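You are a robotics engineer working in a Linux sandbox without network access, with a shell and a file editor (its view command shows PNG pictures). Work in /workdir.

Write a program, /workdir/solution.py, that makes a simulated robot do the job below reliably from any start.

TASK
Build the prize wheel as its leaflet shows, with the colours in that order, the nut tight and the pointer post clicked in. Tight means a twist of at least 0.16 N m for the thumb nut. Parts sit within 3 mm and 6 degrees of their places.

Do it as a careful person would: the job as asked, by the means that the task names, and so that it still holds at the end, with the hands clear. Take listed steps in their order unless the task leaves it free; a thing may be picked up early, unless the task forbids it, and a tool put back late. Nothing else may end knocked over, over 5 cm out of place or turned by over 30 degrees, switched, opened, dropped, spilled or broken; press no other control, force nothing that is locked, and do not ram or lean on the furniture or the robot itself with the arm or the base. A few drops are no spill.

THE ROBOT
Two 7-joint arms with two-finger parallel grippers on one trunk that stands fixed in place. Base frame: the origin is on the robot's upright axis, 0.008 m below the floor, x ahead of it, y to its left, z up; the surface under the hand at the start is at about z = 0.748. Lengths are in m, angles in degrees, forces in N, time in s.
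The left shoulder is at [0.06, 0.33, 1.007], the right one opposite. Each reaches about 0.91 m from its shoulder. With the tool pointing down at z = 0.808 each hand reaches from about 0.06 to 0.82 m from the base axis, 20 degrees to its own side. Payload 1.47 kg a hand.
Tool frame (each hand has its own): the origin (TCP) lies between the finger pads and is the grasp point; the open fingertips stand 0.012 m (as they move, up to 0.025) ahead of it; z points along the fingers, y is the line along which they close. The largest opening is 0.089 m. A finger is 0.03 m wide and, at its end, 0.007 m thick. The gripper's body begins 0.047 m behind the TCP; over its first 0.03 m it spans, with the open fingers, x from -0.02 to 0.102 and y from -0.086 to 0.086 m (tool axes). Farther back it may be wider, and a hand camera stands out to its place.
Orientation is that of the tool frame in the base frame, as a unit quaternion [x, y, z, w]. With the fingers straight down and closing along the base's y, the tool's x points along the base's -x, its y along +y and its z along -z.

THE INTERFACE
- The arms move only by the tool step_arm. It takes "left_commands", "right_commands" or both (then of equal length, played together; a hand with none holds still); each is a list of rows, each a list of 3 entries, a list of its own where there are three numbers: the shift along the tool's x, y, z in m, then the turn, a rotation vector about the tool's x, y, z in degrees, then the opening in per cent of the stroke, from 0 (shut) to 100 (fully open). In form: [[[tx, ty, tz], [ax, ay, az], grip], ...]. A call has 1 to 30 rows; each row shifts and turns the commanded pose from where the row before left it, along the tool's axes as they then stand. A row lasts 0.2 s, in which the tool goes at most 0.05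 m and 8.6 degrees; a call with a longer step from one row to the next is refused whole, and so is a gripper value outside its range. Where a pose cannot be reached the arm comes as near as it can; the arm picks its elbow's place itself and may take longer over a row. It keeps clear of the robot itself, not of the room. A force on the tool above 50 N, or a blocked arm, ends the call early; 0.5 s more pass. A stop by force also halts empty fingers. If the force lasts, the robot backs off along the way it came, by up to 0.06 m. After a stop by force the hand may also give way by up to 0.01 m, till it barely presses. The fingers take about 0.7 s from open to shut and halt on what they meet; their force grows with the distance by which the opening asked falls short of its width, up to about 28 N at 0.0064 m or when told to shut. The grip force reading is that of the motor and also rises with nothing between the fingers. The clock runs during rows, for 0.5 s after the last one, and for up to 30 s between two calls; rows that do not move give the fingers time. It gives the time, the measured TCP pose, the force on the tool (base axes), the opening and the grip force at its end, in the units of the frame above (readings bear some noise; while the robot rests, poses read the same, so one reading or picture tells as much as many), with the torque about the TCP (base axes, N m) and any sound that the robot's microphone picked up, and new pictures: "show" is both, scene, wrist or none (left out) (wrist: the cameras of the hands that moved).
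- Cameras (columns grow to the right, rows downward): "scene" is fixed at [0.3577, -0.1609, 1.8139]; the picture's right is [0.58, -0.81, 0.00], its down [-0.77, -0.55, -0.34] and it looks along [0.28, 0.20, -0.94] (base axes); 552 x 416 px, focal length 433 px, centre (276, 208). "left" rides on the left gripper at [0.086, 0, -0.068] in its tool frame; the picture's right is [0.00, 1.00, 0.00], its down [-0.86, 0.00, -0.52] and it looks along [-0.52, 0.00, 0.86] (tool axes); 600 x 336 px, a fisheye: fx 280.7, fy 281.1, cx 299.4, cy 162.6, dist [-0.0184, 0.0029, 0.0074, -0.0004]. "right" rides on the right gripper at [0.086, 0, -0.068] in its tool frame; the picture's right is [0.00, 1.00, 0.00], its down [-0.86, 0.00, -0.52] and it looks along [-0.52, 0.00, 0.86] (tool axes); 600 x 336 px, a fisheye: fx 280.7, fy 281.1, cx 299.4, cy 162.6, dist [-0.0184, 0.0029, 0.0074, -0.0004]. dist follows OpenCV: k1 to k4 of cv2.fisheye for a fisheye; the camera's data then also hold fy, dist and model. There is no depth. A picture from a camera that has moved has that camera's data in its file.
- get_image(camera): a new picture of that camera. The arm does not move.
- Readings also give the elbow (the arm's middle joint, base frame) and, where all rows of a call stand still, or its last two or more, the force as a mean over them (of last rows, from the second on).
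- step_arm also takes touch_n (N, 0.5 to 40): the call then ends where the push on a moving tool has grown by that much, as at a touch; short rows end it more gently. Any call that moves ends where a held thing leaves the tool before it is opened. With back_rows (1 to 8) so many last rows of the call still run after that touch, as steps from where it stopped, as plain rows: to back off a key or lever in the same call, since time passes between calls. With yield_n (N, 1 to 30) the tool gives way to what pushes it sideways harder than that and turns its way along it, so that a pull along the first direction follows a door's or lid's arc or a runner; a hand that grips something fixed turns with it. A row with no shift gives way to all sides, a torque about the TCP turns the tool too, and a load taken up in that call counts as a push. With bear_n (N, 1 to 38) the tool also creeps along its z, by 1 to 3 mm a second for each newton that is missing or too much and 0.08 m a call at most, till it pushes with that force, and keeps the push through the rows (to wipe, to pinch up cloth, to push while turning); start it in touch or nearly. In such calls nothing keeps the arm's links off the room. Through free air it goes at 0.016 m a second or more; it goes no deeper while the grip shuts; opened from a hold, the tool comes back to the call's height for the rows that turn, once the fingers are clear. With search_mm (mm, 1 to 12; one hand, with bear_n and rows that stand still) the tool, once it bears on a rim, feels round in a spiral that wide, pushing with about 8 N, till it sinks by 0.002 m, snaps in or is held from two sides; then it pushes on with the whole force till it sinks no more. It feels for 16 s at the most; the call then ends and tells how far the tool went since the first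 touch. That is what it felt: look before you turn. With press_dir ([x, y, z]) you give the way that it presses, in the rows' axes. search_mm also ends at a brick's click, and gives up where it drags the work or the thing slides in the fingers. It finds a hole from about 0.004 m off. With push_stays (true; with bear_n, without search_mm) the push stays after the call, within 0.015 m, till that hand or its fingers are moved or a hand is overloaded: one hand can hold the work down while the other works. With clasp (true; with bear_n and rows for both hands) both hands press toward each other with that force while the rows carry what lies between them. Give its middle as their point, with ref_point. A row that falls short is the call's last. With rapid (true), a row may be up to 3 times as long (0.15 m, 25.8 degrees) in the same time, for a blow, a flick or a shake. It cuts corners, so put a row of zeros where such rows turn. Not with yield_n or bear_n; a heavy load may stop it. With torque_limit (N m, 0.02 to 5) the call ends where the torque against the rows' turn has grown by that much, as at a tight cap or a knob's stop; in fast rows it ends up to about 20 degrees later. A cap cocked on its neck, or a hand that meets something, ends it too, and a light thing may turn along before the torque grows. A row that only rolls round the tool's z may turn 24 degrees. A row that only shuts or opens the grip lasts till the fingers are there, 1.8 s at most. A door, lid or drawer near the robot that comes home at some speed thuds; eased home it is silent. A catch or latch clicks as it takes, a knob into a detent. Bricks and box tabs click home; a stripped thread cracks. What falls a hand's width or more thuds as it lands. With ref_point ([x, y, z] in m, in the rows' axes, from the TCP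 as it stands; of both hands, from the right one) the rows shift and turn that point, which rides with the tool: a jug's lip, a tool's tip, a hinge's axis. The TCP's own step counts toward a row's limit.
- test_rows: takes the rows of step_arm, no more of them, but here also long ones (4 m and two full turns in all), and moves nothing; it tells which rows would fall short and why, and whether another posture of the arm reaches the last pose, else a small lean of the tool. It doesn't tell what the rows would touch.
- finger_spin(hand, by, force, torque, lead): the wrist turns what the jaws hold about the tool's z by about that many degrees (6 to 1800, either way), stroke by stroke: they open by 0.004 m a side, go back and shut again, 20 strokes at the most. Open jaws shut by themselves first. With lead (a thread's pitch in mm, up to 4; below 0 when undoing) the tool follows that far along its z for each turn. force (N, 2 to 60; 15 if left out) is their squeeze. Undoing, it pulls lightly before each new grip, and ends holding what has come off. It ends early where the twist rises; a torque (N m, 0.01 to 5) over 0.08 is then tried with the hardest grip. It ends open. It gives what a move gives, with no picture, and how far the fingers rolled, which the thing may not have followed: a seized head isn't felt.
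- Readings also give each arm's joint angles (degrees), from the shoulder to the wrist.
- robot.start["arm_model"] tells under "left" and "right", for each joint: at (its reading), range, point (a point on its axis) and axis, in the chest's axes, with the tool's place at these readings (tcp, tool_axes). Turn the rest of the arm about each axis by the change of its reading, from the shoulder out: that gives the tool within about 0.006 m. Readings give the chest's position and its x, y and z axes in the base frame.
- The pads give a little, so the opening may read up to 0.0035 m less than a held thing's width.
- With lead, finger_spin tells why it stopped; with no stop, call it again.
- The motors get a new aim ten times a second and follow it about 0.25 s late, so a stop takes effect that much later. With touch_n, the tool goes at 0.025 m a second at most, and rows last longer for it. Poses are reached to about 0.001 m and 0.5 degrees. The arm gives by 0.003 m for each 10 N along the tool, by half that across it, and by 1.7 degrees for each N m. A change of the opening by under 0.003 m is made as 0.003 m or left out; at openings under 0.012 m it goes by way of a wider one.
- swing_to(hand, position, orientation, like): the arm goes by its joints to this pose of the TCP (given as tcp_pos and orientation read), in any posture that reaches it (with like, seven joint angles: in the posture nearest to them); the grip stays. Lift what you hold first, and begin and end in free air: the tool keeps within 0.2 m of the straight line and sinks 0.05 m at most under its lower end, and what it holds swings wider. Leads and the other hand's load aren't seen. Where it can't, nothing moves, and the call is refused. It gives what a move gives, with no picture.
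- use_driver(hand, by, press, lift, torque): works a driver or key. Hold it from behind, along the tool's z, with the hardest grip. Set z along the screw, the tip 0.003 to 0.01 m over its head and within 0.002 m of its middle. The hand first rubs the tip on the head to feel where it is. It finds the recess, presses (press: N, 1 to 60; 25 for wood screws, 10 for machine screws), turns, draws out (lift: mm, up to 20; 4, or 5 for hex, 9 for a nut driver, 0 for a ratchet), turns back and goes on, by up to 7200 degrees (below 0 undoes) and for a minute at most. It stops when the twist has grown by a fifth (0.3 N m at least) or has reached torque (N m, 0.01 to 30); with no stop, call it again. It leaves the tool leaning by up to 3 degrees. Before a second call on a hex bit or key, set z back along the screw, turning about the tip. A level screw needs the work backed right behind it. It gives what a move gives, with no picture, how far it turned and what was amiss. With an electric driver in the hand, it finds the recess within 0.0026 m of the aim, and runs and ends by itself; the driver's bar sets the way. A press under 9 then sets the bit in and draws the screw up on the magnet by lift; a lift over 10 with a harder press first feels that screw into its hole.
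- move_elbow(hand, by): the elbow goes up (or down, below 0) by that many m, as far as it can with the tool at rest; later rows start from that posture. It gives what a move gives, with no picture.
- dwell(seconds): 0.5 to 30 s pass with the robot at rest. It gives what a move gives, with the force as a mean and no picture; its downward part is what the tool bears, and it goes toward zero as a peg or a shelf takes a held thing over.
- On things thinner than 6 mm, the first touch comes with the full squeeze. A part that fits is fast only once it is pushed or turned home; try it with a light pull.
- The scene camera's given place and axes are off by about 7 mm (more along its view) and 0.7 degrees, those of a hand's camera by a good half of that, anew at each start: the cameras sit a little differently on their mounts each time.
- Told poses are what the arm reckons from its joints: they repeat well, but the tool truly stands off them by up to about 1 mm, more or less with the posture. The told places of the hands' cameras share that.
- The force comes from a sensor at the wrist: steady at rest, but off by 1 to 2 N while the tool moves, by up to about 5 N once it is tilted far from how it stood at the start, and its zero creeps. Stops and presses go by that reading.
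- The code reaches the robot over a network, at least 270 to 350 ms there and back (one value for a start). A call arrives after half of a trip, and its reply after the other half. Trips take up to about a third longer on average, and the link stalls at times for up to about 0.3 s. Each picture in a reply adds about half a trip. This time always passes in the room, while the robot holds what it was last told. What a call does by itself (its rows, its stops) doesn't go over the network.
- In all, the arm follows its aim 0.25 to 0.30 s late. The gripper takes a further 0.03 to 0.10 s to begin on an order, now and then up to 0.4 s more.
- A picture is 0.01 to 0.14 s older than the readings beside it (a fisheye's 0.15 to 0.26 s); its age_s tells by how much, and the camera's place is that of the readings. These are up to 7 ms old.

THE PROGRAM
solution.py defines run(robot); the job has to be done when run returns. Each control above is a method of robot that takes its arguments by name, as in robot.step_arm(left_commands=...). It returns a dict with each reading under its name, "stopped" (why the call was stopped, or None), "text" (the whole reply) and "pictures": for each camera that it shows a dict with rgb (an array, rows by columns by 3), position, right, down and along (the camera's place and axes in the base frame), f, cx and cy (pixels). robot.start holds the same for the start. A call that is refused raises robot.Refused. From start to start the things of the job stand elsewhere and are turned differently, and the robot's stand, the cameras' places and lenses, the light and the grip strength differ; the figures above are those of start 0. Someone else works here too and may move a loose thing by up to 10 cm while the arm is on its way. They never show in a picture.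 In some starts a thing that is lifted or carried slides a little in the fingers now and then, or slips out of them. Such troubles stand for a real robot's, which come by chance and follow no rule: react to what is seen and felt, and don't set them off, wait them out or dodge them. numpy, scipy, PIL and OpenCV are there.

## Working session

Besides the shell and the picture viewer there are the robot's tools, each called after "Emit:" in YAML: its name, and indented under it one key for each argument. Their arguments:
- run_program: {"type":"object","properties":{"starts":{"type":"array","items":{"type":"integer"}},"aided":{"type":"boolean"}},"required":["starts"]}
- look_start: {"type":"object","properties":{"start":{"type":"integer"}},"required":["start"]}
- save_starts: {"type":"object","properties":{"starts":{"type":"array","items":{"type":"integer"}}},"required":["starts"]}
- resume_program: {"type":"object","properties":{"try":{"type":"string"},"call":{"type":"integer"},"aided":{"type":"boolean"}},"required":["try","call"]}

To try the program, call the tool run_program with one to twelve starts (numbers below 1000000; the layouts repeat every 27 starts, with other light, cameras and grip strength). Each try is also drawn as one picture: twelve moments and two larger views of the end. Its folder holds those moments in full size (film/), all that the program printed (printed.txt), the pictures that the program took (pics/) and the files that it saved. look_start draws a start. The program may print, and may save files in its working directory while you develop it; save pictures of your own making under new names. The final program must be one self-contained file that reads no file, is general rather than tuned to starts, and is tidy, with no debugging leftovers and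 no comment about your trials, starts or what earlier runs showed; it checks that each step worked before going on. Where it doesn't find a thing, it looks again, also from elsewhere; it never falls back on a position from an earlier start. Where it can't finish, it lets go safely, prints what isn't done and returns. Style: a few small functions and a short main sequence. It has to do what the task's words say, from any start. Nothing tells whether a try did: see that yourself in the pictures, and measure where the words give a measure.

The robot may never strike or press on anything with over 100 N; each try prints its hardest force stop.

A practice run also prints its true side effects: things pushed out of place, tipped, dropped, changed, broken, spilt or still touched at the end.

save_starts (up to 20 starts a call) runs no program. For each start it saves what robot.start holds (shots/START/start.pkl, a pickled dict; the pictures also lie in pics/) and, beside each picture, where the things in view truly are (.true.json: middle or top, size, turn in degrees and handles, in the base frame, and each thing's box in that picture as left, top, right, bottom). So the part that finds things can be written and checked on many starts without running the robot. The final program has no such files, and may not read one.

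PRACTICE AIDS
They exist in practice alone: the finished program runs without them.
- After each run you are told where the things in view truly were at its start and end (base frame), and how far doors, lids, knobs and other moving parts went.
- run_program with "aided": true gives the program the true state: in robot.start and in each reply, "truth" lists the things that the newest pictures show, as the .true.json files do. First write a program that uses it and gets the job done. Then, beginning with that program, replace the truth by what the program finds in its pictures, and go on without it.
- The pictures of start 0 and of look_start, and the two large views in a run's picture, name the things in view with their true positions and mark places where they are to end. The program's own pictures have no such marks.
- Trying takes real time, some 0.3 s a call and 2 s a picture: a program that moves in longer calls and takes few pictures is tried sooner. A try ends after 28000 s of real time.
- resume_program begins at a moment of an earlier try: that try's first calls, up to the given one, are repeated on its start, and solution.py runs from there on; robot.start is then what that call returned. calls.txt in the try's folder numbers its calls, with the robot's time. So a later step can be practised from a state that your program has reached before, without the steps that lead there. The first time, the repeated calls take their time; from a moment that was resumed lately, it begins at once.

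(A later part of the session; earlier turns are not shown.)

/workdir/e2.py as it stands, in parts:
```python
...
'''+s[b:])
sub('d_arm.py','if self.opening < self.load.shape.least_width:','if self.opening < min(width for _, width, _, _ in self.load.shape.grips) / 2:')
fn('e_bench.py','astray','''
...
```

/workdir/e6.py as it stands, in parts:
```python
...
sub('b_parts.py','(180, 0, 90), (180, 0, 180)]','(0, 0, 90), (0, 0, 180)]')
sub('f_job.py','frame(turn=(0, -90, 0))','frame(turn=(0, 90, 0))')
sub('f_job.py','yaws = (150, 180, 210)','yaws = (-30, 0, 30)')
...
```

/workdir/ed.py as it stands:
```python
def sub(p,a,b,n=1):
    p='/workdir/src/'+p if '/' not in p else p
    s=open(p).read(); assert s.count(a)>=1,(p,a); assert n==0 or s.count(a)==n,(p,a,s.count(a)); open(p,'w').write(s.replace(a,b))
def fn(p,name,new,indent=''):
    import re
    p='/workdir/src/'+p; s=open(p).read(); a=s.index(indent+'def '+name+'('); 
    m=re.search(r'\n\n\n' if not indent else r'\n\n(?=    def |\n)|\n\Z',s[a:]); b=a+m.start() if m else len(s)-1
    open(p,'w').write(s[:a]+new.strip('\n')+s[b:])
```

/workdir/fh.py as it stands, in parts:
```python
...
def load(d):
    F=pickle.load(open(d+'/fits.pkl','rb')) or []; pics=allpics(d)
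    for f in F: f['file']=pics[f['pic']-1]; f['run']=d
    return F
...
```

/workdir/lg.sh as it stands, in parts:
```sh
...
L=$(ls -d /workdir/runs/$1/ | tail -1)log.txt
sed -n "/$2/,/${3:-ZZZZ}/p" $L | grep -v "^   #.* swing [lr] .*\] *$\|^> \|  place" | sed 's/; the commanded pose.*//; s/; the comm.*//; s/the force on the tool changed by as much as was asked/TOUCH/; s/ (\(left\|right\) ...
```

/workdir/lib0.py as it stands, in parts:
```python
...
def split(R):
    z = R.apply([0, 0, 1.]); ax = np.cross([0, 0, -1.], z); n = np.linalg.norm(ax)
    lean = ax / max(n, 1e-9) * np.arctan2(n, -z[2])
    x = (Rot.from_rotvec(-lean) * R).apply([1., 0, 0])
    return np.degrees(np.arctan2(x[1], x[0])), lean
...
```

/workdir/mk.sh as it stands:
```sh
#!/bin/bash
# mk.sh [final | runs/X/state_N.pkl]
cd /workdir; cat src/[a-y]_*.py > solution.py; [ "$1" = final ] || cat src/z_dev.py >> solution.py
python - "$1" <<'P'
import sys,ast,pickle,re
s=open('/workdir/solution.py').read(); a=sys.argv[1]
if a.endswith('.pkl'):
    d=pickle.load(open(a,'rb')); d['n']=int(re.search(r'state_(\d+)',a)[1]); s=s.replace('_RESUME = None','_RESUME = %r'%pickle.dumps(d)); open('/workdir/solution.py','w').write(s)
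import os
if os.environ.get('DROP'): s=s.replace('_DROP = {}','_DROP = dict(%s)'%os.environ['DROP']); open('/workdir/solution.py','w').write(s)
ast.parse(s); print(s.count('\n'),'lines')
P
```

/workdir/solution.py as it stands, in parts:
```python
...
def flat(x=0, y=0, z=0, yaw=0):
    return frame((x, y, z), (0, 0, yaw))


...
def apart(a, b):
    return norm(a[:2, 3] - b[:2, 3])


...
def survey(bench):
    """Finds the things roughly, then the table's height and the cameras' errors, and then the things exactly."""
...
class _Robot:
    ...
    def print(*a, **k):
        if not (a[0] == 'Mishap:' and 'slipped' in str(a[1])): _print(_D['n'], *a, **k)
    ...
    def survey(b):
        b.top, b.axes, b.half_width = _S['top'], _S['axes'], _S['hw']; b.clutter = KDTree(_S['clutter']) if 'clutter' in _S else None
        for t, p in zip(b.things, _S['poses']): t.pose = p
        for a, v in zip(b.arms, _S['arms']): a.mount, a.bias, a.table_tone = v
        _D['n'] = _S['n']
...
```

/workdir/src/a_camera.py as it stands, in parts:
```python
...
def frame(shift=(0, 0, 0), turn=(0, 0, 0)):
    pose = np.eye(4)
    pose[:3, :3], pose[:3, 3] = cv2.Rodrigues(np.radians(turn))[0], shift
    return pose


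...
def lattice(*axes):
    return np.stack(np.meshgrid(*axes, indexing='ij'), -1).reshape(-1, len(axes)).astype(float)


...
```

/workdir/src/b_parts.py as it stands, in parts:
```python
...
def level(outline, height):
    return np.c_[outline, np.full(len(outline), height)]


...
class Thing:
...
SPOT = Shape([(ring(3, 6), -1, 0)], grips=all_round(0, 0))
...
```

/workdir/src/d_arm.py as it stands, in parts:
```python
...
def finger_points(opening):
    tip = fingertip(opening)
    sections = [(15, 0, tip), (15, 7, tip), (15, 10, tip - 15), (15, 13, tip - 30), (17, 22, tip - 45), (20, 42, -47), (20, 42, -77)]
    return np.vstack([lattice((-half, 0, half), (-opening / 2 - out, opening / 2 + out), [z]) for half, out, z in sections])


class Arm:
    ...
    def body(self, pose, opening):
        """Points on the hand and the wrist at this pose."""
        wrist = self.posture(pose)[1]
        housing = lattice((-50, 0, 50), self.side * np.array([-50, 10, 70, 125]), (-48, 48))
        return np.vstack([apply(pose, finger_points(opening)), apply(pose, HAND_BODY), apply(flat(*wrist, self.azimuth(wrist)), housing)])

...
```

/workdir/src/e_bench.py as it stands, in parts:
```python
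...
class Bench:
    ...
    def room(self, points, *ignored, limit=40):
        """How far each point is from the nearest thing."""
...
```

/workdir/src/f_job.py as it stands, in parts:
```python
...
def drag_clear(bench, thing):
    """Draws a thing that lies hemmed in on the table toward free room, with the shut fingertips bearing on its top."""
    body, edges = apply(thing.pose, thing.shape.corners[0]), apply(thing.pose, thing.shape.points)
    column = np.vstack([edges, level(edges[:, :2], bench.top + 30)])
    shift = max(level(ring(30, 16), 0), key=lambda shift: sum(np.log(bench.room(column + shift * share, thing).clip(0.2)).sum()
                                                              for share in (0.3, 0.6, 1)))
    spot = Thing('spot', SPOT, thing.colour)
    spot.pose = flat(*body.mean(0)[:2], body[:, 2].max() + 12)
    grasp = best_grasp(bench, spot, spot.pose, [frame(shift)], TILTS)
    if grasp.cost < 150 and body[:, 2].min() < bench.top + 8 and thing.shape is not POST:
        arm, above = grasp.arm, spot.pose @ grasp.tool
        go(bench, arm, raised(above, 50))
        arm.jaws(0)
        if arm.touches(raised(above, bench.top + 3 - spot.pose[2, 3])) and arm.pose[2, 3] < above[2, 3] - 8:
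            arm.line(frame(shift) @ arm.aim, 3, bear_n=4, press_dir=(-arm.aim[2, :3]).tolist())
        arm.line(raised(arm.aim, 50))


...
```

```bash
cd /workdir && grep -H "wedge.*tilt 1[0-9][0-9]" runs/02[5-8]*/log.txt | cut -c1-130 | awk '!s[substr($0,1,50)]++' | head; cat > one.sh <<'E'
#!/bin/bash
# one.sh state.pkl 'code using b'
cd /workdir; ./mk.sh $1; cat >> solution.py <<P
def build(b):
    survey(b); b.built = [b.things[i] for i in _S['built']]
    near = lambda x, y: min((w for w in b.wedges if w not in b.built), key=lambda w: apart(w.pose, flat(x, y)))
    $2
P
E
chmod +x one.sh; ./one.sh runs/029_start9/state_621.pkl 'w = near(548, 62); let_go(b); seek(b, w); _assemble(b, w, b.disc, flat(yaw=90) @ flat(PEG_RADIUS + 1, z=5), 6, lay_in)'; python - <<'E'
import pickle
d=pickle.load(open('/workdir/runs/029_start9/state_621.pkl','rb')); print(d['built'],[(i,p[:3,3].round().tolist()) for i,p in enumerate(d['poses']) if 3<=i<11])
E
```

```text
runs/028_start20/log.txt:  FIND green wedge True shape 0 [738.6 192.2  16.1] -36 lean 31 err [ 44.7 -32.5  46.5] -173.4 tilt 149 [
runs/028_start20/log.txt:  fit green wedge 1 0.53 [-0.6 -0.7  0. ] [-0.  0. -0.] at [736.7 191.  747.5] -37.1 err [ 42.7 -33.6  44
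runs/028_start20/log.txt:  fit green wedge 1 0.52 [-0.7 -1.   0. ] [0. 0. 0.] at [738.6 197.5 746.7] -35.2 err [ 44.7 -32.1  43.7]
runs/028_start20/log.txt:  fit green wedge 1 0.49 [-0.2 -1.5 -0. ] [-0. -0.  0.] at [732.  203.2 746.1] -39.9 err [ 41.4 -36.1  43
runs/028_start3/log.txt:DROP yellow wedge 2 6 h 93 err [130.1 -74.5 103.3] -66.5 tilt 171
runs/028_start3/log.txt:  FIND yellow wedge True shape 0 [566.3 188.1  18.1] -27 lean 9 err [ 47.9 -25.   28.6] -179.5 tilt 171 [(
runs/028_start3/log.txt:  fit yellow wedge 1 0.74 [ 1.8  0.7 -0. ] [0. 0. 0.] at [568.2 188.  753.9] -26.5 err [ 49.9 -25.1  28.9]
runs/028_start3/log.txt:  fit yellow wedge 1 0.71 [ 0.4 -1.1  0. ] [0. 0. 0.] at [567.3 186.7 755.3] -26.7 err [ 49.  -26.4  30.3]
runs/028_start3/log.txt:  fit yellow wedge 1 0.7 [ 0.7 -1.3  0. ] [-0.  0. -0.] at [567.4 186.4 755.5] -26.7 err [ 49.1 -26.7  30.
runs/028_start3/log.txt:  fit yellow wedge 1 0.3 [-2.7 -9.7 -0. ] [-0. -0. -0.] at [560.7 179.5 753.8] -26.7 err [ 47.5 -29.9  28.
1429 lines
[0, 15, 1, 7, 4, 5, 3, 8] [(3, [540.0, -7.0, 768.0]), (4, [701.0, 33.0, 768.0]), (5, [575.0, 52.0, 768.0]), (6, [548.0, 63.0, 737.0]), (7, [717.0, -33.0, 768.0]), (8, [557.0, -74.0, 768.0]), (9, [627.0, 448.0, 737.0]), (10, [389.0, 385.0, 737.0])]
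```

Emit:
resume_program:
  try: "029_start9"
  call: 621
  aided: true

```text
start 9: the program ran to its end; ended at 1844 s after 210 calls; force stops 0; side effects: none; picture: runs/035_start9/film.png
truly, at the start (base frame, m): spindle foot middle [0.659, -0.02, 0.772], turned -91.0 degrees; thrust bearing middle [0.759, 0.092, 0.742], turned 78.0 degrees; ribbed disc middle [0.461, -0.261, 0.751], turned 141.0 degrees; red prize wedge middle [0.675, 0.249, 0.75], turned 45.0 degrees; yellow prize wedge middle [0.564, 0.291, 0.75], turned -91.0 degrees; blue prize wedge middle [0.468, 0.074, 0.75], turned -96.0 degrees; green prize wedge middle [0.638, 0.42, 0.75], turned 24.0 degrees; red prize wedge middle [0.662, 0.121, 0.75], turned -87.0 degrees; yellow prize wedge middle [0.393, 0.253, 0.75], turned 78.0 degrees; blue prize wedge middle [0.416, 0.394, 0.75], turned 111.0 degrees; green prize wedge middle [0.541, 0.19, 0.75], turned 102.0 degrees; hub cover middle [0.777, 0.162, 0.746], turned 94.0 degrees; red pointer middle [0.777, -0.329, 0.745], turned 108.0 degrees; thumb nut middle [0.775, 0.283, 0.745], turned 161.0 degrees; pointer post middle [0.762, -0.131, 0.776], turned -91.0 degrees; red plug middle [0.473, 0.573, 0.744], turned 179.0 degrees
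truly, at the end (base frame, m): spindle foot middle [0.659, -0.02, 0.772], turned -91.0 degrees; ribbed disc middle [0.629, -0.02, 0.777], turned 123.0 degrees; red prize wedge middle [0.57, -0.008, 0.781], turned 78.0 degrees; yellow prize wedge middle [0.68, 0.013, 0.781], turned -57.0 degrees; blue prize wedge middle [0.525, 0.078, 0.75], turned -125.0 degrees; green prize wedge middle [0.638, 0.42, 0.75], turned 24.0 degrees; red prize wedge middle [0.689, -0.033, 0.781], turned -102.0 degrees; yellow prize wedge middle [0.578, -0.053, 0.781], turned 123.0 degrees; blue prize wedge middle [0.416, 0.394, 0.75], turned 111.0 degrees; green prize wedge middle [0.595, 0.031, 0.781], turned 33.0 degrees; hub cover middle [0.777, 0.162, 0.746], turned 94.0 degrees; red pointer middle [0.777, -0.329, 0.745], turned 108.0 degrees; thumb nut middle [0.775, 0.283, 0.745], turned 161.0 degrees; pointer post middle [0.762, -0.131, 0.776], turned -91.0 degrees; blue plug middle [0.385, 0.57, 0.743], turned 179.0 degrees; red plug middle [0.473, 0.573, 0.744], turned 179.0 degrees
# 639 Mishap: the hand met something above the blue wedge
# 671 Mishap: the hand met something above the blue wedge
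# 694 Mishap: the hand met something above the blue wedge
# 724 Mishap: the hand met something above the blue wedge
# 755 Mishap: the hand met something above the blue wedge
# 790 Mishap: the blue wedge could not be taken
# 825 Mishap: the blue wedge could not be taken
# 825 Not done: the blue wedge could not be put in place. Still loose: blue wedge, green wedge, blue wedge, cover, post, pointer, nut.
calls 831 cpu 102
```

```bash
cd /workdir && grep -v "swing\|place" runs/035_start9/log.txt | sed -n 1,48p | sed 's/; the commanded pose.*//; s/the force on the tool changed by as much as was asked/TOUCH/' | cut -c1-170; ls runs/035_start9/*.jpg | head -8
```

```text
> let_go 
> seek blue wedge
   # 623 1369.3 step_ l 2 {'show': 'wrist'} [501.   37.4 936.5] F [-1.4, 0.0, -0.2] Tz 0.06 w 88.4  
   # 625 1372.2 step_ l 2 {'show': 'wrist'} [543.6 116.9 936.7] F [-1.5, -0.5, 0.2] Tz 0.09 w 88.4  
  FIND blue wedge True shape 0 [548.2  62.2   0. ] -35 lean 0 err [-0.4  0.7  0.3] 0.2 tilt 0 [(0.63, 2, 19), (0.63, 1, 19), (0.63, 0, 16), (0.63, 0, 6)]
> assemble blue wedge disc
> fetch blue wedge disc
> best_grasp blue wedge
< best_grasp blue wedge 38.4 ('left', 225, 0) cpu 0.2
> relay_grasp blue wedge
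> best_grasp blue wedge
< best_grasp blue wedge 29.3 ('right', 150, 0) cpu 1.4
< relay_grasp blue wedge 29.3 ('right', 150, 0) cpu 1.4
> locate blue wedge
   # 632 1393.6 step_ r 2 {'show': 'wrist'} [548.   62.1 855.6] F [0.4, -0.4, 1.4] Tz 0.02 w 61.6  
  fit blue wedge 1 0.54 [1.9 0.6 0. ] [0.  0.  1.3] at [548.5  62.  737.3] -34.7 err [-0.1  0.6  0.3] 0.3 tilt 0 
< locate blue wedge True
> take_hold blue wedge
   # 633 1397.4 step_ r 11 {'touch_n': 6} [548.2  61.9 802.7] F [0.5, -0.5, 1.2] Tz 0.01 w 25.6  
   # 634 1399.1 step_ r 9 {'touch_n': 5} [548.7  62.6 797.2] F [0.0, -0.2, 2.5] Tz 0.01 w 25.6  ["stopped in row 5 (right hand): TOUCH
   # 635 1401.6 step_ r 4  [548.6  62.1 846.8] F [0.4, -0.5, 1.2] Tz 0.01 w 25.6  
> drag_clear blue wedge
> best_grasp spot
< best_grasp spot 13.9 ('right', 135, 10) cpu 0.2
   # 637 1404.9 step_ r 1  [543.3  66.  831.7] F [0.4, -0.3, 1.3] Tz 0.02 w 0.0  
   # 638 1410.3 step_ r 30 {'touch_n': 3} [543.8  65.9 788.2] F [0.5, -0.1, 1.7] Tz 0.03 w 0.0  ["stopped in row 23 (right hand): TOUCH
   # 639 1412.1 step_ r 4  [543.7  65.4 837.9] F [0.5, -0.4, 1.3] Tz 0.02 w 0.0  
! TROUBLE take_hold blue wedge the hand met something above the blue wedge
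> let_go 
   # 640 1413.4 step_ r 1  [543.8  65.3 838.2] F [0.5, -0.4, 1.3] Tz 0.02 w 12.0  
   # 641 1415.2 step_ r 5  [544.1  65.1 898.5] F [0.5, -0.3, 1.0] Tz 0.02 w 12.0  
   # 642 1416.9 step_ r 1  [544.1  65.1 898.1] F [0.4, -0.4, 1.2] Tz 0.02 w 88.8  
> review 
   # 645 1422.2 step_ r 2 {'show': 'wrist'} [602.8 -34.6 937.5] F [0.0, 0.1, 1.0] Tz 0.01 w 88.8  
  fit disc 6 0.67 [-0.4 -0.1  0. ] [0.  0.  0.1] at [628.9 -20.  763.3] -143.3 err [-0.1  0.   0.3] -0.3 tilt 0 
  fit disc 6 0.64 [-0.3  0.2  0. ] [0.  0.  0.1] at [628.9 -20.  763.3] -98.3 err [-0.1  0.   0.3] -0.3 tilt 0 
  fit disc 6 0.65 [-0.1  0.4  0. ] [0.  0.  0.1] at [628.9 -20.  763.3] -53.3 err [-0.1  0.   0.3] -0.3 tilt 0 
  fit disc 6 0.81 [0.3 0.3 0. ] [0.  0.  0.1] at [629.  -20.  763.3] -8.3 err [-0.   0.   0.3] -0.3 tilt 0 
  fit disc 6 0.67 [0.4 0.1 0. ] [0.  0.  0.1] at [628.9 -20.  763.3] 36.7 err [-0.1  0.   0.3] -0.3 tilt 0 
  fit disc 6 0.64 [ 0.3 -0.3  0. ] [0.  0.  0.1] at [628.9 -20.  763.3] 81.7 err [-0.1  0.   0.3] -0.3 tilt 0 
  fit disc 6 0.65 [ 0.1 -0.4  0. ] [0.  0.  0.1] at [628.9 -20.  763.3] 126.7 err [-0.1  0.   0.3] -0.3 tilt 0 
  fit disc 6 0.77 [-0.3 -0.3  0. ] [0.  0.  0.1] at [628.9 -20.  763.3] 171.7 err [-0.1  0.   0.3] -0.3 tilt 0 
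  fit disc 6 0.81 [ 0. -0.  0.] [0. 0. 0.] at [629.  -20.  763.3] -8.3 err [-0.   0.   0.3] -0.3 tilt 0 
  fit foot 2 0.54 [-0. -0.  0.] [ 0.   0.  -0.1] at [629.  -20.  737.3] -0.5 err [ 0.2 -0.5  0.3] 0.5 tilt 0 
> seek blue wedge
   # 652 1434.3 step_ l 2 {'show': 'wrist'} [500.8  36.3 937.4] F [-1.6, -0.4, 0.3] Tz 0.09 w 88.4  
   # 654 1437.1 step_ l 2 {'show': 'wrist'} [544.  115.6 937.3] F [-1.5, -0.1, 0.1] Tz 0.07 w 88.4  
  FIND blue wedge True shape 0 [548.3  62.4   0. ] -35 lean 0 err [-0.3  0.9  0.3] 0.1 tilt 0 [(0.63, 0, 16), (0.63, 0, 6), (0.63, 0, 0), (0.62, 0, 14)]
runs/035_start9/fit_632.jpg
runs/035_start9/fit_645.jpg
runs/035_start9/fit_661.jpg
runs/035_start9/fit_676.jpg
runs/035_start9/fit_687.jpg
runs/035_start9/fit_704.jpg
runs/035_start9/fit_715.jpg
runs/035_start9/fit_734.jpg
```

```bash
cd /workdir && python - <<'E'
from ed import *
sub('d_arm.py',"""    sections = [(15, 0, tip), (15, 7, tip), (15, 10, tip - 15), (15, 13, tip - 30), (17, 22, tip - 45), (20, 42, -47), (20, 42, -77)]
""","""    sections = [(15, 7 + back / 5, tip - back) for back in (0, 8, 15, 22, 30)]
    sections += [(15, 0, tip), (17, 22, tip - 45), (20, 42, -47), (20, 42, -77)]
""")
sub('f_job.py',"""    spot = Thing('spot', SPOT, thing.colour)
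    spot.pose = flat(*body.mean(0)[:2], body[:, 2].max() + 12)
""","""    spot, places = Thing('spot', SPOT, thing.colour), level((body + body.mean(0))[:, :2] / 2, body[:, 2].max() + 12)
    spot.pose = frame(max(places, key=lambda place: bench.room(place + lattice([0], [0], range(0, 30, 6))).sum()))
""")
E
python lint.py;  ./one.sh runs/029_start9/state_621.pkl 'w = near(548, 62); let_go(b); seek(b, w); _assemble(b, w, b.disc, flat(yaw=90) @ flat(PEG_RADIUS + 1, z=5), 6, lay_in)'
```

```text
unused set()
long []
1430 lines
```

Emit:
resume_program:
  try: "029_start9"
  call: 621
  aided: true

```text
start 9: the program ran to its end; ended at 1493 s after 55 calls; force stops 0; side effects: none; picture: runs/036_start9/film.png
truly, at the start (base frame, m): spindle foot middle [0.659, -0.02, 0.772], turned -91.0 degrees; thrust bearing middle [0.759, 0.092, 0.742], turned 78.0 degrees; ribbed disc middle [0.461, -0.261, 0.751], turned 141.0 degrees; red prize wedge middle [0.675, 0.249, 0.75], turned 45.0 degrees; yellow prize wedge middle [0.564, 0.291, 0.75], turned -91.0 degrees; blue prize wedge middle [0.468, 0.074, 0.75], turned -96.0 degrees; green prize wedge middle [0.638, 0.42, 0.75], turned 24.0 degrees; red prize wedge middle [0.662, 0.121, 0.75], turned -87.0 degrees; yellow prize wedge middle [0.393, 0.253, 0.75], turned 78.0 degrees; blue prize wedge middle [0.416, 0.394, 0.75], turned 111.0 degrees; green prize wedge middle [0.541, 0.19, 0.75], turned 102.0 degrees; hub cover middle [0.777, 0.162, 0.746], turned 94.0 degrees; red pointer middle [0.777, -0.329, 0.745], turned 108.0 degrees; thumb nut middle [0.775, 0.283, 0.745], turned 161.0 degrees; pointer post middle [0.762, -0.131, 0.776], turned -91.0 degrees; red plug middle [0.473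, 0.573, 0.744], turned 179.0 degrees
truly, at the end (base frame, m): spindle foot middle [0.659, -0.02, 0.772], turned -91.0 degrees; ribbed disc middle [0.629, -0.02, 0.777], turned 128.0 degrees; red prize wedge middle [0.569, -0.012, 0.781], turned 83.0 degrees; yellow prize wedge middle [0.677, 0.017, 0.781], turned -52.0 degrees; blue prize wedge middle [0.637, 0.04, 0.781], turned -7.0 degrees; green prize wedge middle [0.638, 0.42, 0.75], turned 24.0 degrees; red prize wedge middle [0.689, -0.028, 0.781], turned -97.0 degrees; yellow prize wedge middle [0.581, -0.057, 0.781], turned 128.0 degrees; blue prize wedge middle [0.416, 0.394, 0.75], turned 111.0 degrees; green prize wedge middle [0.592, 0.028, 0.781], turned 37.0 degrees; hub cover middle [0.777, 0.162, 0.746], turned 94.0 degrees; red pointer middle [0.777, -0.329, 0.745], turned 108.0 degrees; thumb nut middle [0.775, 0.283, 0.745], turned 161.0 degrees; pointer post middle [0.762, -0.131, 0.776], turned -91.0 degrees; blue plug middle [0.385, 0.57, 0.743], turned 179.0 degrees; red plug middle [0.473, 0.573, 0.744], turned 179.0 degrees
# 640 Mishap: the hand met something above the blue wedge
calls 676 cpu 22
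```

```bash
cd /workdir && ls runs/028_start20/state* | sed 's/.*state_//; s/.pkl//' | tr '\n' ' '; grep -n "SKIP\|> assemble" runs/028_start20/log.txt | tr '\n' ';'; python - <<'E'
import pickle,glob
for f in sorted(glob.glob('/workdir/runs/028_start20/state_*.pkl'),key=lambda f:int(f.split('_')[-1][:-4]))[5:]:
    d=pickle.load(open(f,'rb')); print(f[-8:],d['built'],[(i,p[:3,3].round().tolist()) for i,p in enumerate(d['poses']) if i in(5,9)])
E
```

```text
069 093 115 177 224 267 307 345 387 430 517 536 588 723 142:> assemble bearing foot;184:> assemble disc foot;223:> assemble red wedge disc;343:> assemble yellow wedge disc;436:> assemble blue wedge disc;525:> assemble green wedge disc;611:> assemble red wedge disc;695:> assemble yellow wedge disc;783:> assemble blue wedge disc;872:> assemble green wedge disc;1121:SKIP green wedge;1123:> assemble cover disc;1160:> assemble nut disc;1272:> assemble post foot;1586:SKIP post;1591:> assemble pointer foot;1916:SKIP pointer;_267.pkl [0, 15, 1, 3, 4, 10] [(5, [635.0, 449.0, 733.0]), (9, [422.0, 268.0, 733.0])]
_307.pkl [0, 15, 1, 3, 4, 10, 9] [(5, [635.0, 449.0, 733.0]), (9, [527.0, 117.0, 764.0])]
_345.pkl [0, 15, 1, 3, 4, 10, 9, 7] [(5, [635.0, 449.0, 733.0]), (9, [526.0, 117.0, 764.0])]
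_387.pkl [0, 15, 1, 3, 4, 10, 9, 7, 8] [(5, [635.0, 449.0, 733.0]), (9, [527.0, 117.0, 764.0])]
_430.pkl [0, 15, 1, 3, 4, 10, 9, 7, 8, 6] [(5, [635.0, 449.0, 733.0]), (9, [526.0, 116.0, 764.0])]
_517.pkl [0, 15, 1, 3, 4, 10, 9, 7, 8, 6] [(5, [724.0, 215.0, 748.0]), (9, [526.0, 117.0, 764.0])]
_536.pkl [0, 15, 1, 3, 4, 10, 9, 7, 8, 6, 11] [(5, [724.0, 215.0, 748.0]), (9, [526.0, 117.0, 764.0])]
_588.pkl [0, 15, 1, 3, 4, 10, 9, 7, 8, 6, 11, 16] [(5, [724.0, 215.0, 748.0]), (9, [526.0, 117.0, 764.0])]
_723.pkl [0, 15, 1, 3, 4, 10, 9, 7, 8, 6, 11, 16] [(5, [724.0, 215.0, 748.0]), (9, [515.0, 104.0, 764.0])]
```

```bash
cd /workdir && ./one.sh runs/028_start20/state_517.pkl 'w = near(724, 215); let_go(b); seek(b, w); _assemble(b, w, b.disc, flat(yaw=315) @ flat(PEG_RADIUS + 1, z=5), 6, lay_in)'
```

```text
1430 lines
```

Emit:
resume_program:
  try: "028_start20"
  call: 517
  aided: true

```text
start 20: the program ran to its end; ended at 1461 s after 107 calls; force stops 0; side effects: none; picture: runs/037_start20/film.png
truly, at the start (base frame, m): spindle foot middle [0.622, 0.056, 0.768], turned -88.0 degrees; thrust bearing middle [0.719, 0.216, 0.738], turned 107.0 degrees; ribbed disc middle [0.538, -0.198, 0.746], turned -16.0 degrees; red prize wedge middle [0.63, 0.286, 0.745], turned 92.0 degrees; yellow prize wedge middle [0.325, 0.311, 0.745], turned -175.0 degrees; blue prize wedge middle [0.821, 0.39, 0.745], turned -91.0 degrees; green prize wedge middle [0.663, 0.452, 0.745], turned 99.0 degrees; red prize wedge middle [0.613, 0.19, 0.745], turned -91.0 degrees; yellow prize wedge middle [0.464, 0.423, 0.745], turned -143.0 degrees; blue prize wedge middle [0.629, 0.366, 0.745], turned -88.0 degrees; green prize wedge middle [0.451, 0.27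, 0.745], turned 94.0 degrees; hub cover middle [0.438, 0.162, 0.742], turned 26.0 degrees; red pointer middle [0.81, -0.297, 0.741], turned 12.0 degrees; thumb nut middle [0.458, 0.061, 0.741], turned -93.0 degrees; pointer post middle [0.73, -0.051, 0.771], turned -88.0 degrees
truly, at the end (base frame, m): spindle foot middle [0.622, 0.056, 0.768], turned -88.0 degrees; ribbed disc middle [0.592, 0.054, 0.772], turned 4.0 degrees; red prize wedge middle [0.531, 0.051, 0.776], turned 94.0 degrees; yellow prize wedge middle [0.632, 0.1, 0.776], turned -42.0 degrees; blue prize wedge middle [0.596, -0.006, 0.776], turned -176.0 degrees; green prize wedge middle [0.637, 0.015, 0.776], turned -131.0 degrees; red prize wedge middle [0.652, 0.058, 0.776], turned -86.0 degrees; yellow prize wedge middle [0.551, 0.008, 0.776], turned 138.0 degrees; blue prize wedge middle [0.588, 0.114, 0.776], turned 4.0 degrees; green prize wedge middle [0.546, 0.094, 0.776], turned 49.0 degrees; hub cover middle [0.438, 0.162, 0.742], turned 26.0 degrees; red pointer middle [0.81, -0.297, 0.741], turned 12.0 degrees; thumb nut middle [0.458, 0.061, 0.741], turned -93.0 degrees; pointer post middle [0.73, -0.051, 0.771], turned -88.0 degrees; blue plug middle [0.325, 0.635, 0.739], turned -178.0 degrees; red plug middle [0.413, 0.642, 0.739], turned -178.0 degrees
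# 532 Mishap: the hand met something above the green wedge
# 553 Mishap: the hand met something above the green wedge
calls 624 cpu 45
```

```bash
cd /workdir && grep -v "swing\|place\|show': 'wrist\|fit disc\|fit foot\|> best\|< best\|> seek\|> let\|> review\|locate" runs/037_start20/log.txt | sed 's/; the commanded pose.*//; s/the force on the tool changed by as much as was asked/TOUCH/; s/Tz [^ ]* //; s/step_//; s/stopped in//' | tr -s ' ' | cut -c1-125 | sed -n 1,75p
```

```text
 FIND green wedge True shape 1 [704.5 235.8 0. ] 50 lean 0 err [ 20.4 -16.9 30.3] -81.1 tilt 149 [(0.72, 1, 6), (0.72, 0, 18)
> assemble green wedge disc
> fetch green wedge disc
> relay_grasp green wedge
< relay_grasp green wedge 46.3 ('left', 0, 60) cpu 0.0
 fit green wedge 1 0.55 [-1.3 0.7 0. ] [0. 0. 0.] at [703.2 235.3 733.3] 49.9 err [ 19.1 -17.5 30.3] -81.1 tilt 149 
> take_hold green wedge
 # 524 1197.7 l 5 {'touch_n': 6} [700.9 232.5 812.9] F [-0.7, -0.2, -0.6] w 88.4 
 # 525 1201.3 l 15 {'touch_n': 5} [701.2 232.6 768.5] F [-0.2, 0.4, 1.4] w 88.4 [" row 14 (left hand): TOUCH
 # 526 1203.1 l 4 [700.4 231.6 818.6] F [-0.4, -0.1, -0.5] w 88.4 
> drag_clear green wedge
 # 529 1209.5 l 1 [699.8 243.6 861.9] F [-0.1, 0.5, 0.3] w 0.0 
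 # 530 1216.2 l 30 {'touch_n': 3} [699.7 244. 772.8] F [0.0, 0.3, 1.0] w 0.0 [" row 29 (left hand): TOUCH
 # 531 1219.3 l 11 {'bear_n': 4} [672.1 255.7 772.4] F [0.5, -0.5, 6.2] w 0.0 
 # 532 1221.0 l 4 [671. 256.1 819.1] F [-0.2, 0.5, 0.1] w 0.0 
! TROUBLE take_hold green wedge the hand met something above the green wedge
 # 533 1222.4 l 1 [671.3 256. 819.3] F [-0.2, 0.5, 0.3] w 12.0 
 # 534 1224.2 l 4 [671.8 255.2 879.3] F [-0.1, 0.4, -0.1] w 12.0 
 # 535 1225.9 l 1 [671.5 255.3 879.3] F [0.3, 0.5, -0.1] w 88.4 
 FIND green wedge True shape 1 [677.9 248. 0. ] 50 lean 0 err [ 20.2 -16.4 30.3] -81.6 tilt 149 [(0.73, 1, 16), (0.73, 1, 11)
> fetch green wedge disc
> relay_grasp green wedge
< relay_grasp green wedge 61.1 ('left', 0, 60) cpu 0.0
 fit green wedge 1 0.38 [-0.2 -2.2 0. ] [0. 0. 0.] at [679.5 246.4 733.3] 50.4 err [ 18.9 -17.9 30.3] -87.6 tilt 149 
> take_hold green wedge
 # 545 1255.6 l 6 {'touch_n': 6} [677.4 243.6 813. ] F [-0.4, 0.0, -0.6] w 88.4 
 # 546 1259.2 l 15 {'touch_n': 5} [677.4 243.7 770.8] F [-0.2, 0.2, 0.4] w 88.4 [" row 13 (left hand): TOUCH
 # 547 1261.0 l 4 [676.1 242.9 821.6] F [-0.3, 0.0, -0.5] w 88.4 
> drag_clear green wedge
 # 550 1267.3 l 1 [676.1 254.8 861.6] F [0.1, 0.4, 0.1] w 0.0 
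 # 551 1273.8 l 30 {'touch_n': 3} [675.7 254.9 773.9] F [0.0, 0.4, 0.5] w 0.0 [" row 28 (left hand): TOUCH
 # 552 1276.9 l 11 {'bear_n': 4} [697.7 277.2 763.7] F [-0.2, 0.4, 0.2] w 0.0 
 # 553 1278.6 l 4 [697.8 277. 813.7] F [-0.2, 0.5, -0.2] w 0.0 
! TROUBLE take_hold green wedge the hand met something above the green wedge
 # 554 1280.0 l 1 [697.9 276.9 813.8] F [-0.2, 0.6, 0.0] w 12.0 
 # 555 1281.7 l 4 [697.6 276.6 873.7] F [-0.1, 0.4, 0.1] w 12.0 
 # 556 1283.5 l 1 [697.7 276.6 874. ] F [0.0, 0.3, 0.1] w 88.9 
 FIND green wedge True shape 1 [686.1 251.3 0. ] 57 lean 0 err [ 21.5 -14. 30.3] -81.3 tilt 149 [(0.73, 1, 16), (0.73, 1, 6),
> fetch green wedge disc
> relay_grasp green wedge
< relay_grasp green wedge 2.5 ('left', 0, 0) cpu 0.1
 fit green wedge 1 0.65 [0.1 0. 0. ] [0. 0. 0.] at [686.2 251.4 733.3] 56.7 err [ 21.6 -13.9 30.3] -81.3 tilt 149 
> take_hold green wedge
 # 566 1312.3 l 6 {'touch_n': 6} [686.2 251.8 807.4] F [-0.4, 0.2, 0.0] w 88.9 
 # 567 1316.3 l 15 {'touch_n': 5} [686.6 251.8 749.3] F [-0.2, 0.4, 0.2] w 88.9 
 # 568 1318.4 l 1 [686.7 251.8 749.7] F [0.5, 0.5, 2.2] w 80.3 
> lift left
 # 569 1323.7 l 22 {'touch_n': 7} [686.2 251.6 835.4] F [-0.2, 0.5, -0.2] w 80.3 
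> set_down left
 # 573 1334.7 l 30 {'touch_n': 3} [430.3 -29.7 749.8] F [-0.1, 0.5, 0.4] w 80.3 [" row 28 (left hand): TOUCH
 # 574 1336.0 l 1 [430.3 -29.7 749.8] F [-0.2, 0.4, 0.0] w 88.9 
 # 575 1337.8 l 4 [430. -29.5 799.5] F [-0.4, 0.3, 0.0] w 88.9 
 FIND green wedge True shape 1 [429.3 -29.4 0. ] -29 lean 0 err [-13.4 -23.1 30.3] -80.9 tilt 149 [(0.74, 1, 7), (0.73, 1, 34
> relay_grasp green wedge
< relay_grasp green wedge 42.5 ('right', 0, 60) cpu 0.0
 fit green wedge 1 0.47 [-0.3 0.8 0. ] [ 0. 0. -0.] at [429.4 -28.5 733.3] -28.9 err [-13.3 -22.2 30.3] -80.9 tilt 149 
> take_hold green wedge
 # 586 1369.2 r 6 {'touch_n': 6} [426.1 -27.8 813.8] F [0.1, -1.0, -0.5] w 88.9 
 # 587 1373.1 r 15 {'touch_n': 5} [425.4 -26.9 754.8] F [0.2, -1.1, -0.6] w 88.9 
 # 588 1375.5 r 1 [425.2 -26.9 755.1] F [0.2, -1.1, -0.2] w 81.1 
> lift right
 # 589 1380.9 r 22 {'touch_n': 7} [425.5 -27.4 838.1] F [0.4, -0.9, -1.1] w 81.1 
> set_down right
 # 595 1395.8 r 30 {'touch_n': 3} [429.7 -52.6 770.5] F [-0.4, -1.1, 1.1] w 81.1 [" row 27 (right hand): TOUCH
 # 596 1397.2 r 1 [429.6 -52.6 770.4] F [-0.6, -0.7, 0.5] w 88.9 
 # 597 1399.7 r 4 [430. -51.9 820.7] F [-0.5, -0.8, 0.3] w 88.9 
 FIND green wedge True shape 0 [404.1 -69.8 0. ] -164 lean 0 err [-0.2 0.1 0.3] -0.4 tilt 0 [(0.85, 2, 19), (0.85, 0, 34), (0
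 fit green wedge 1 0.63 [ 1.5 -3.1 0. ] [ 0. 0. -2.5] at [404.1 -68.9 733.3] -164.5 err [-0.2 1. 0.3] -0.5 tilt 0 
> take_hold green wedge
 # 606 1426.1 r 11 {'touch_n': 6} [403.7 -68.3 798.8] F [-0.1, -0.9, 0.2] w 26.0 
 # 607 1428.8 r 9 {'touch_n': 5} [404. -68.6 766.5] F [-0.2, -0.9, 0.0] w 26.0 
 # 608 1430.2 r 1 [404. -68.6 766.6] F [-0.1, -0.9, 0.1] w 12.0 
> lift right
 # 609 1432.2 r 5 {'touch_n': 7} [403.8 -68.9 784.5] F [0.1, -0.8, -0.4] w 12.0 
< fetch green wedge disc 10.1 ('right', 105, 0) cpu 17.1
```

```bash
cd /workdir && python lint.py && ./mk.sh && tail -3 solution.py
```

```text
unused set()
long []
1430 lines
    except Exception: LOG(traceback.format_exc()); print(traceback.format_exc()[-700:])
    pickle.dump(_D.get('fits'), open('fits.pkl', 'wb'))
    print('calls', _D['n'], 'cpu', round(time.process_time()))
```

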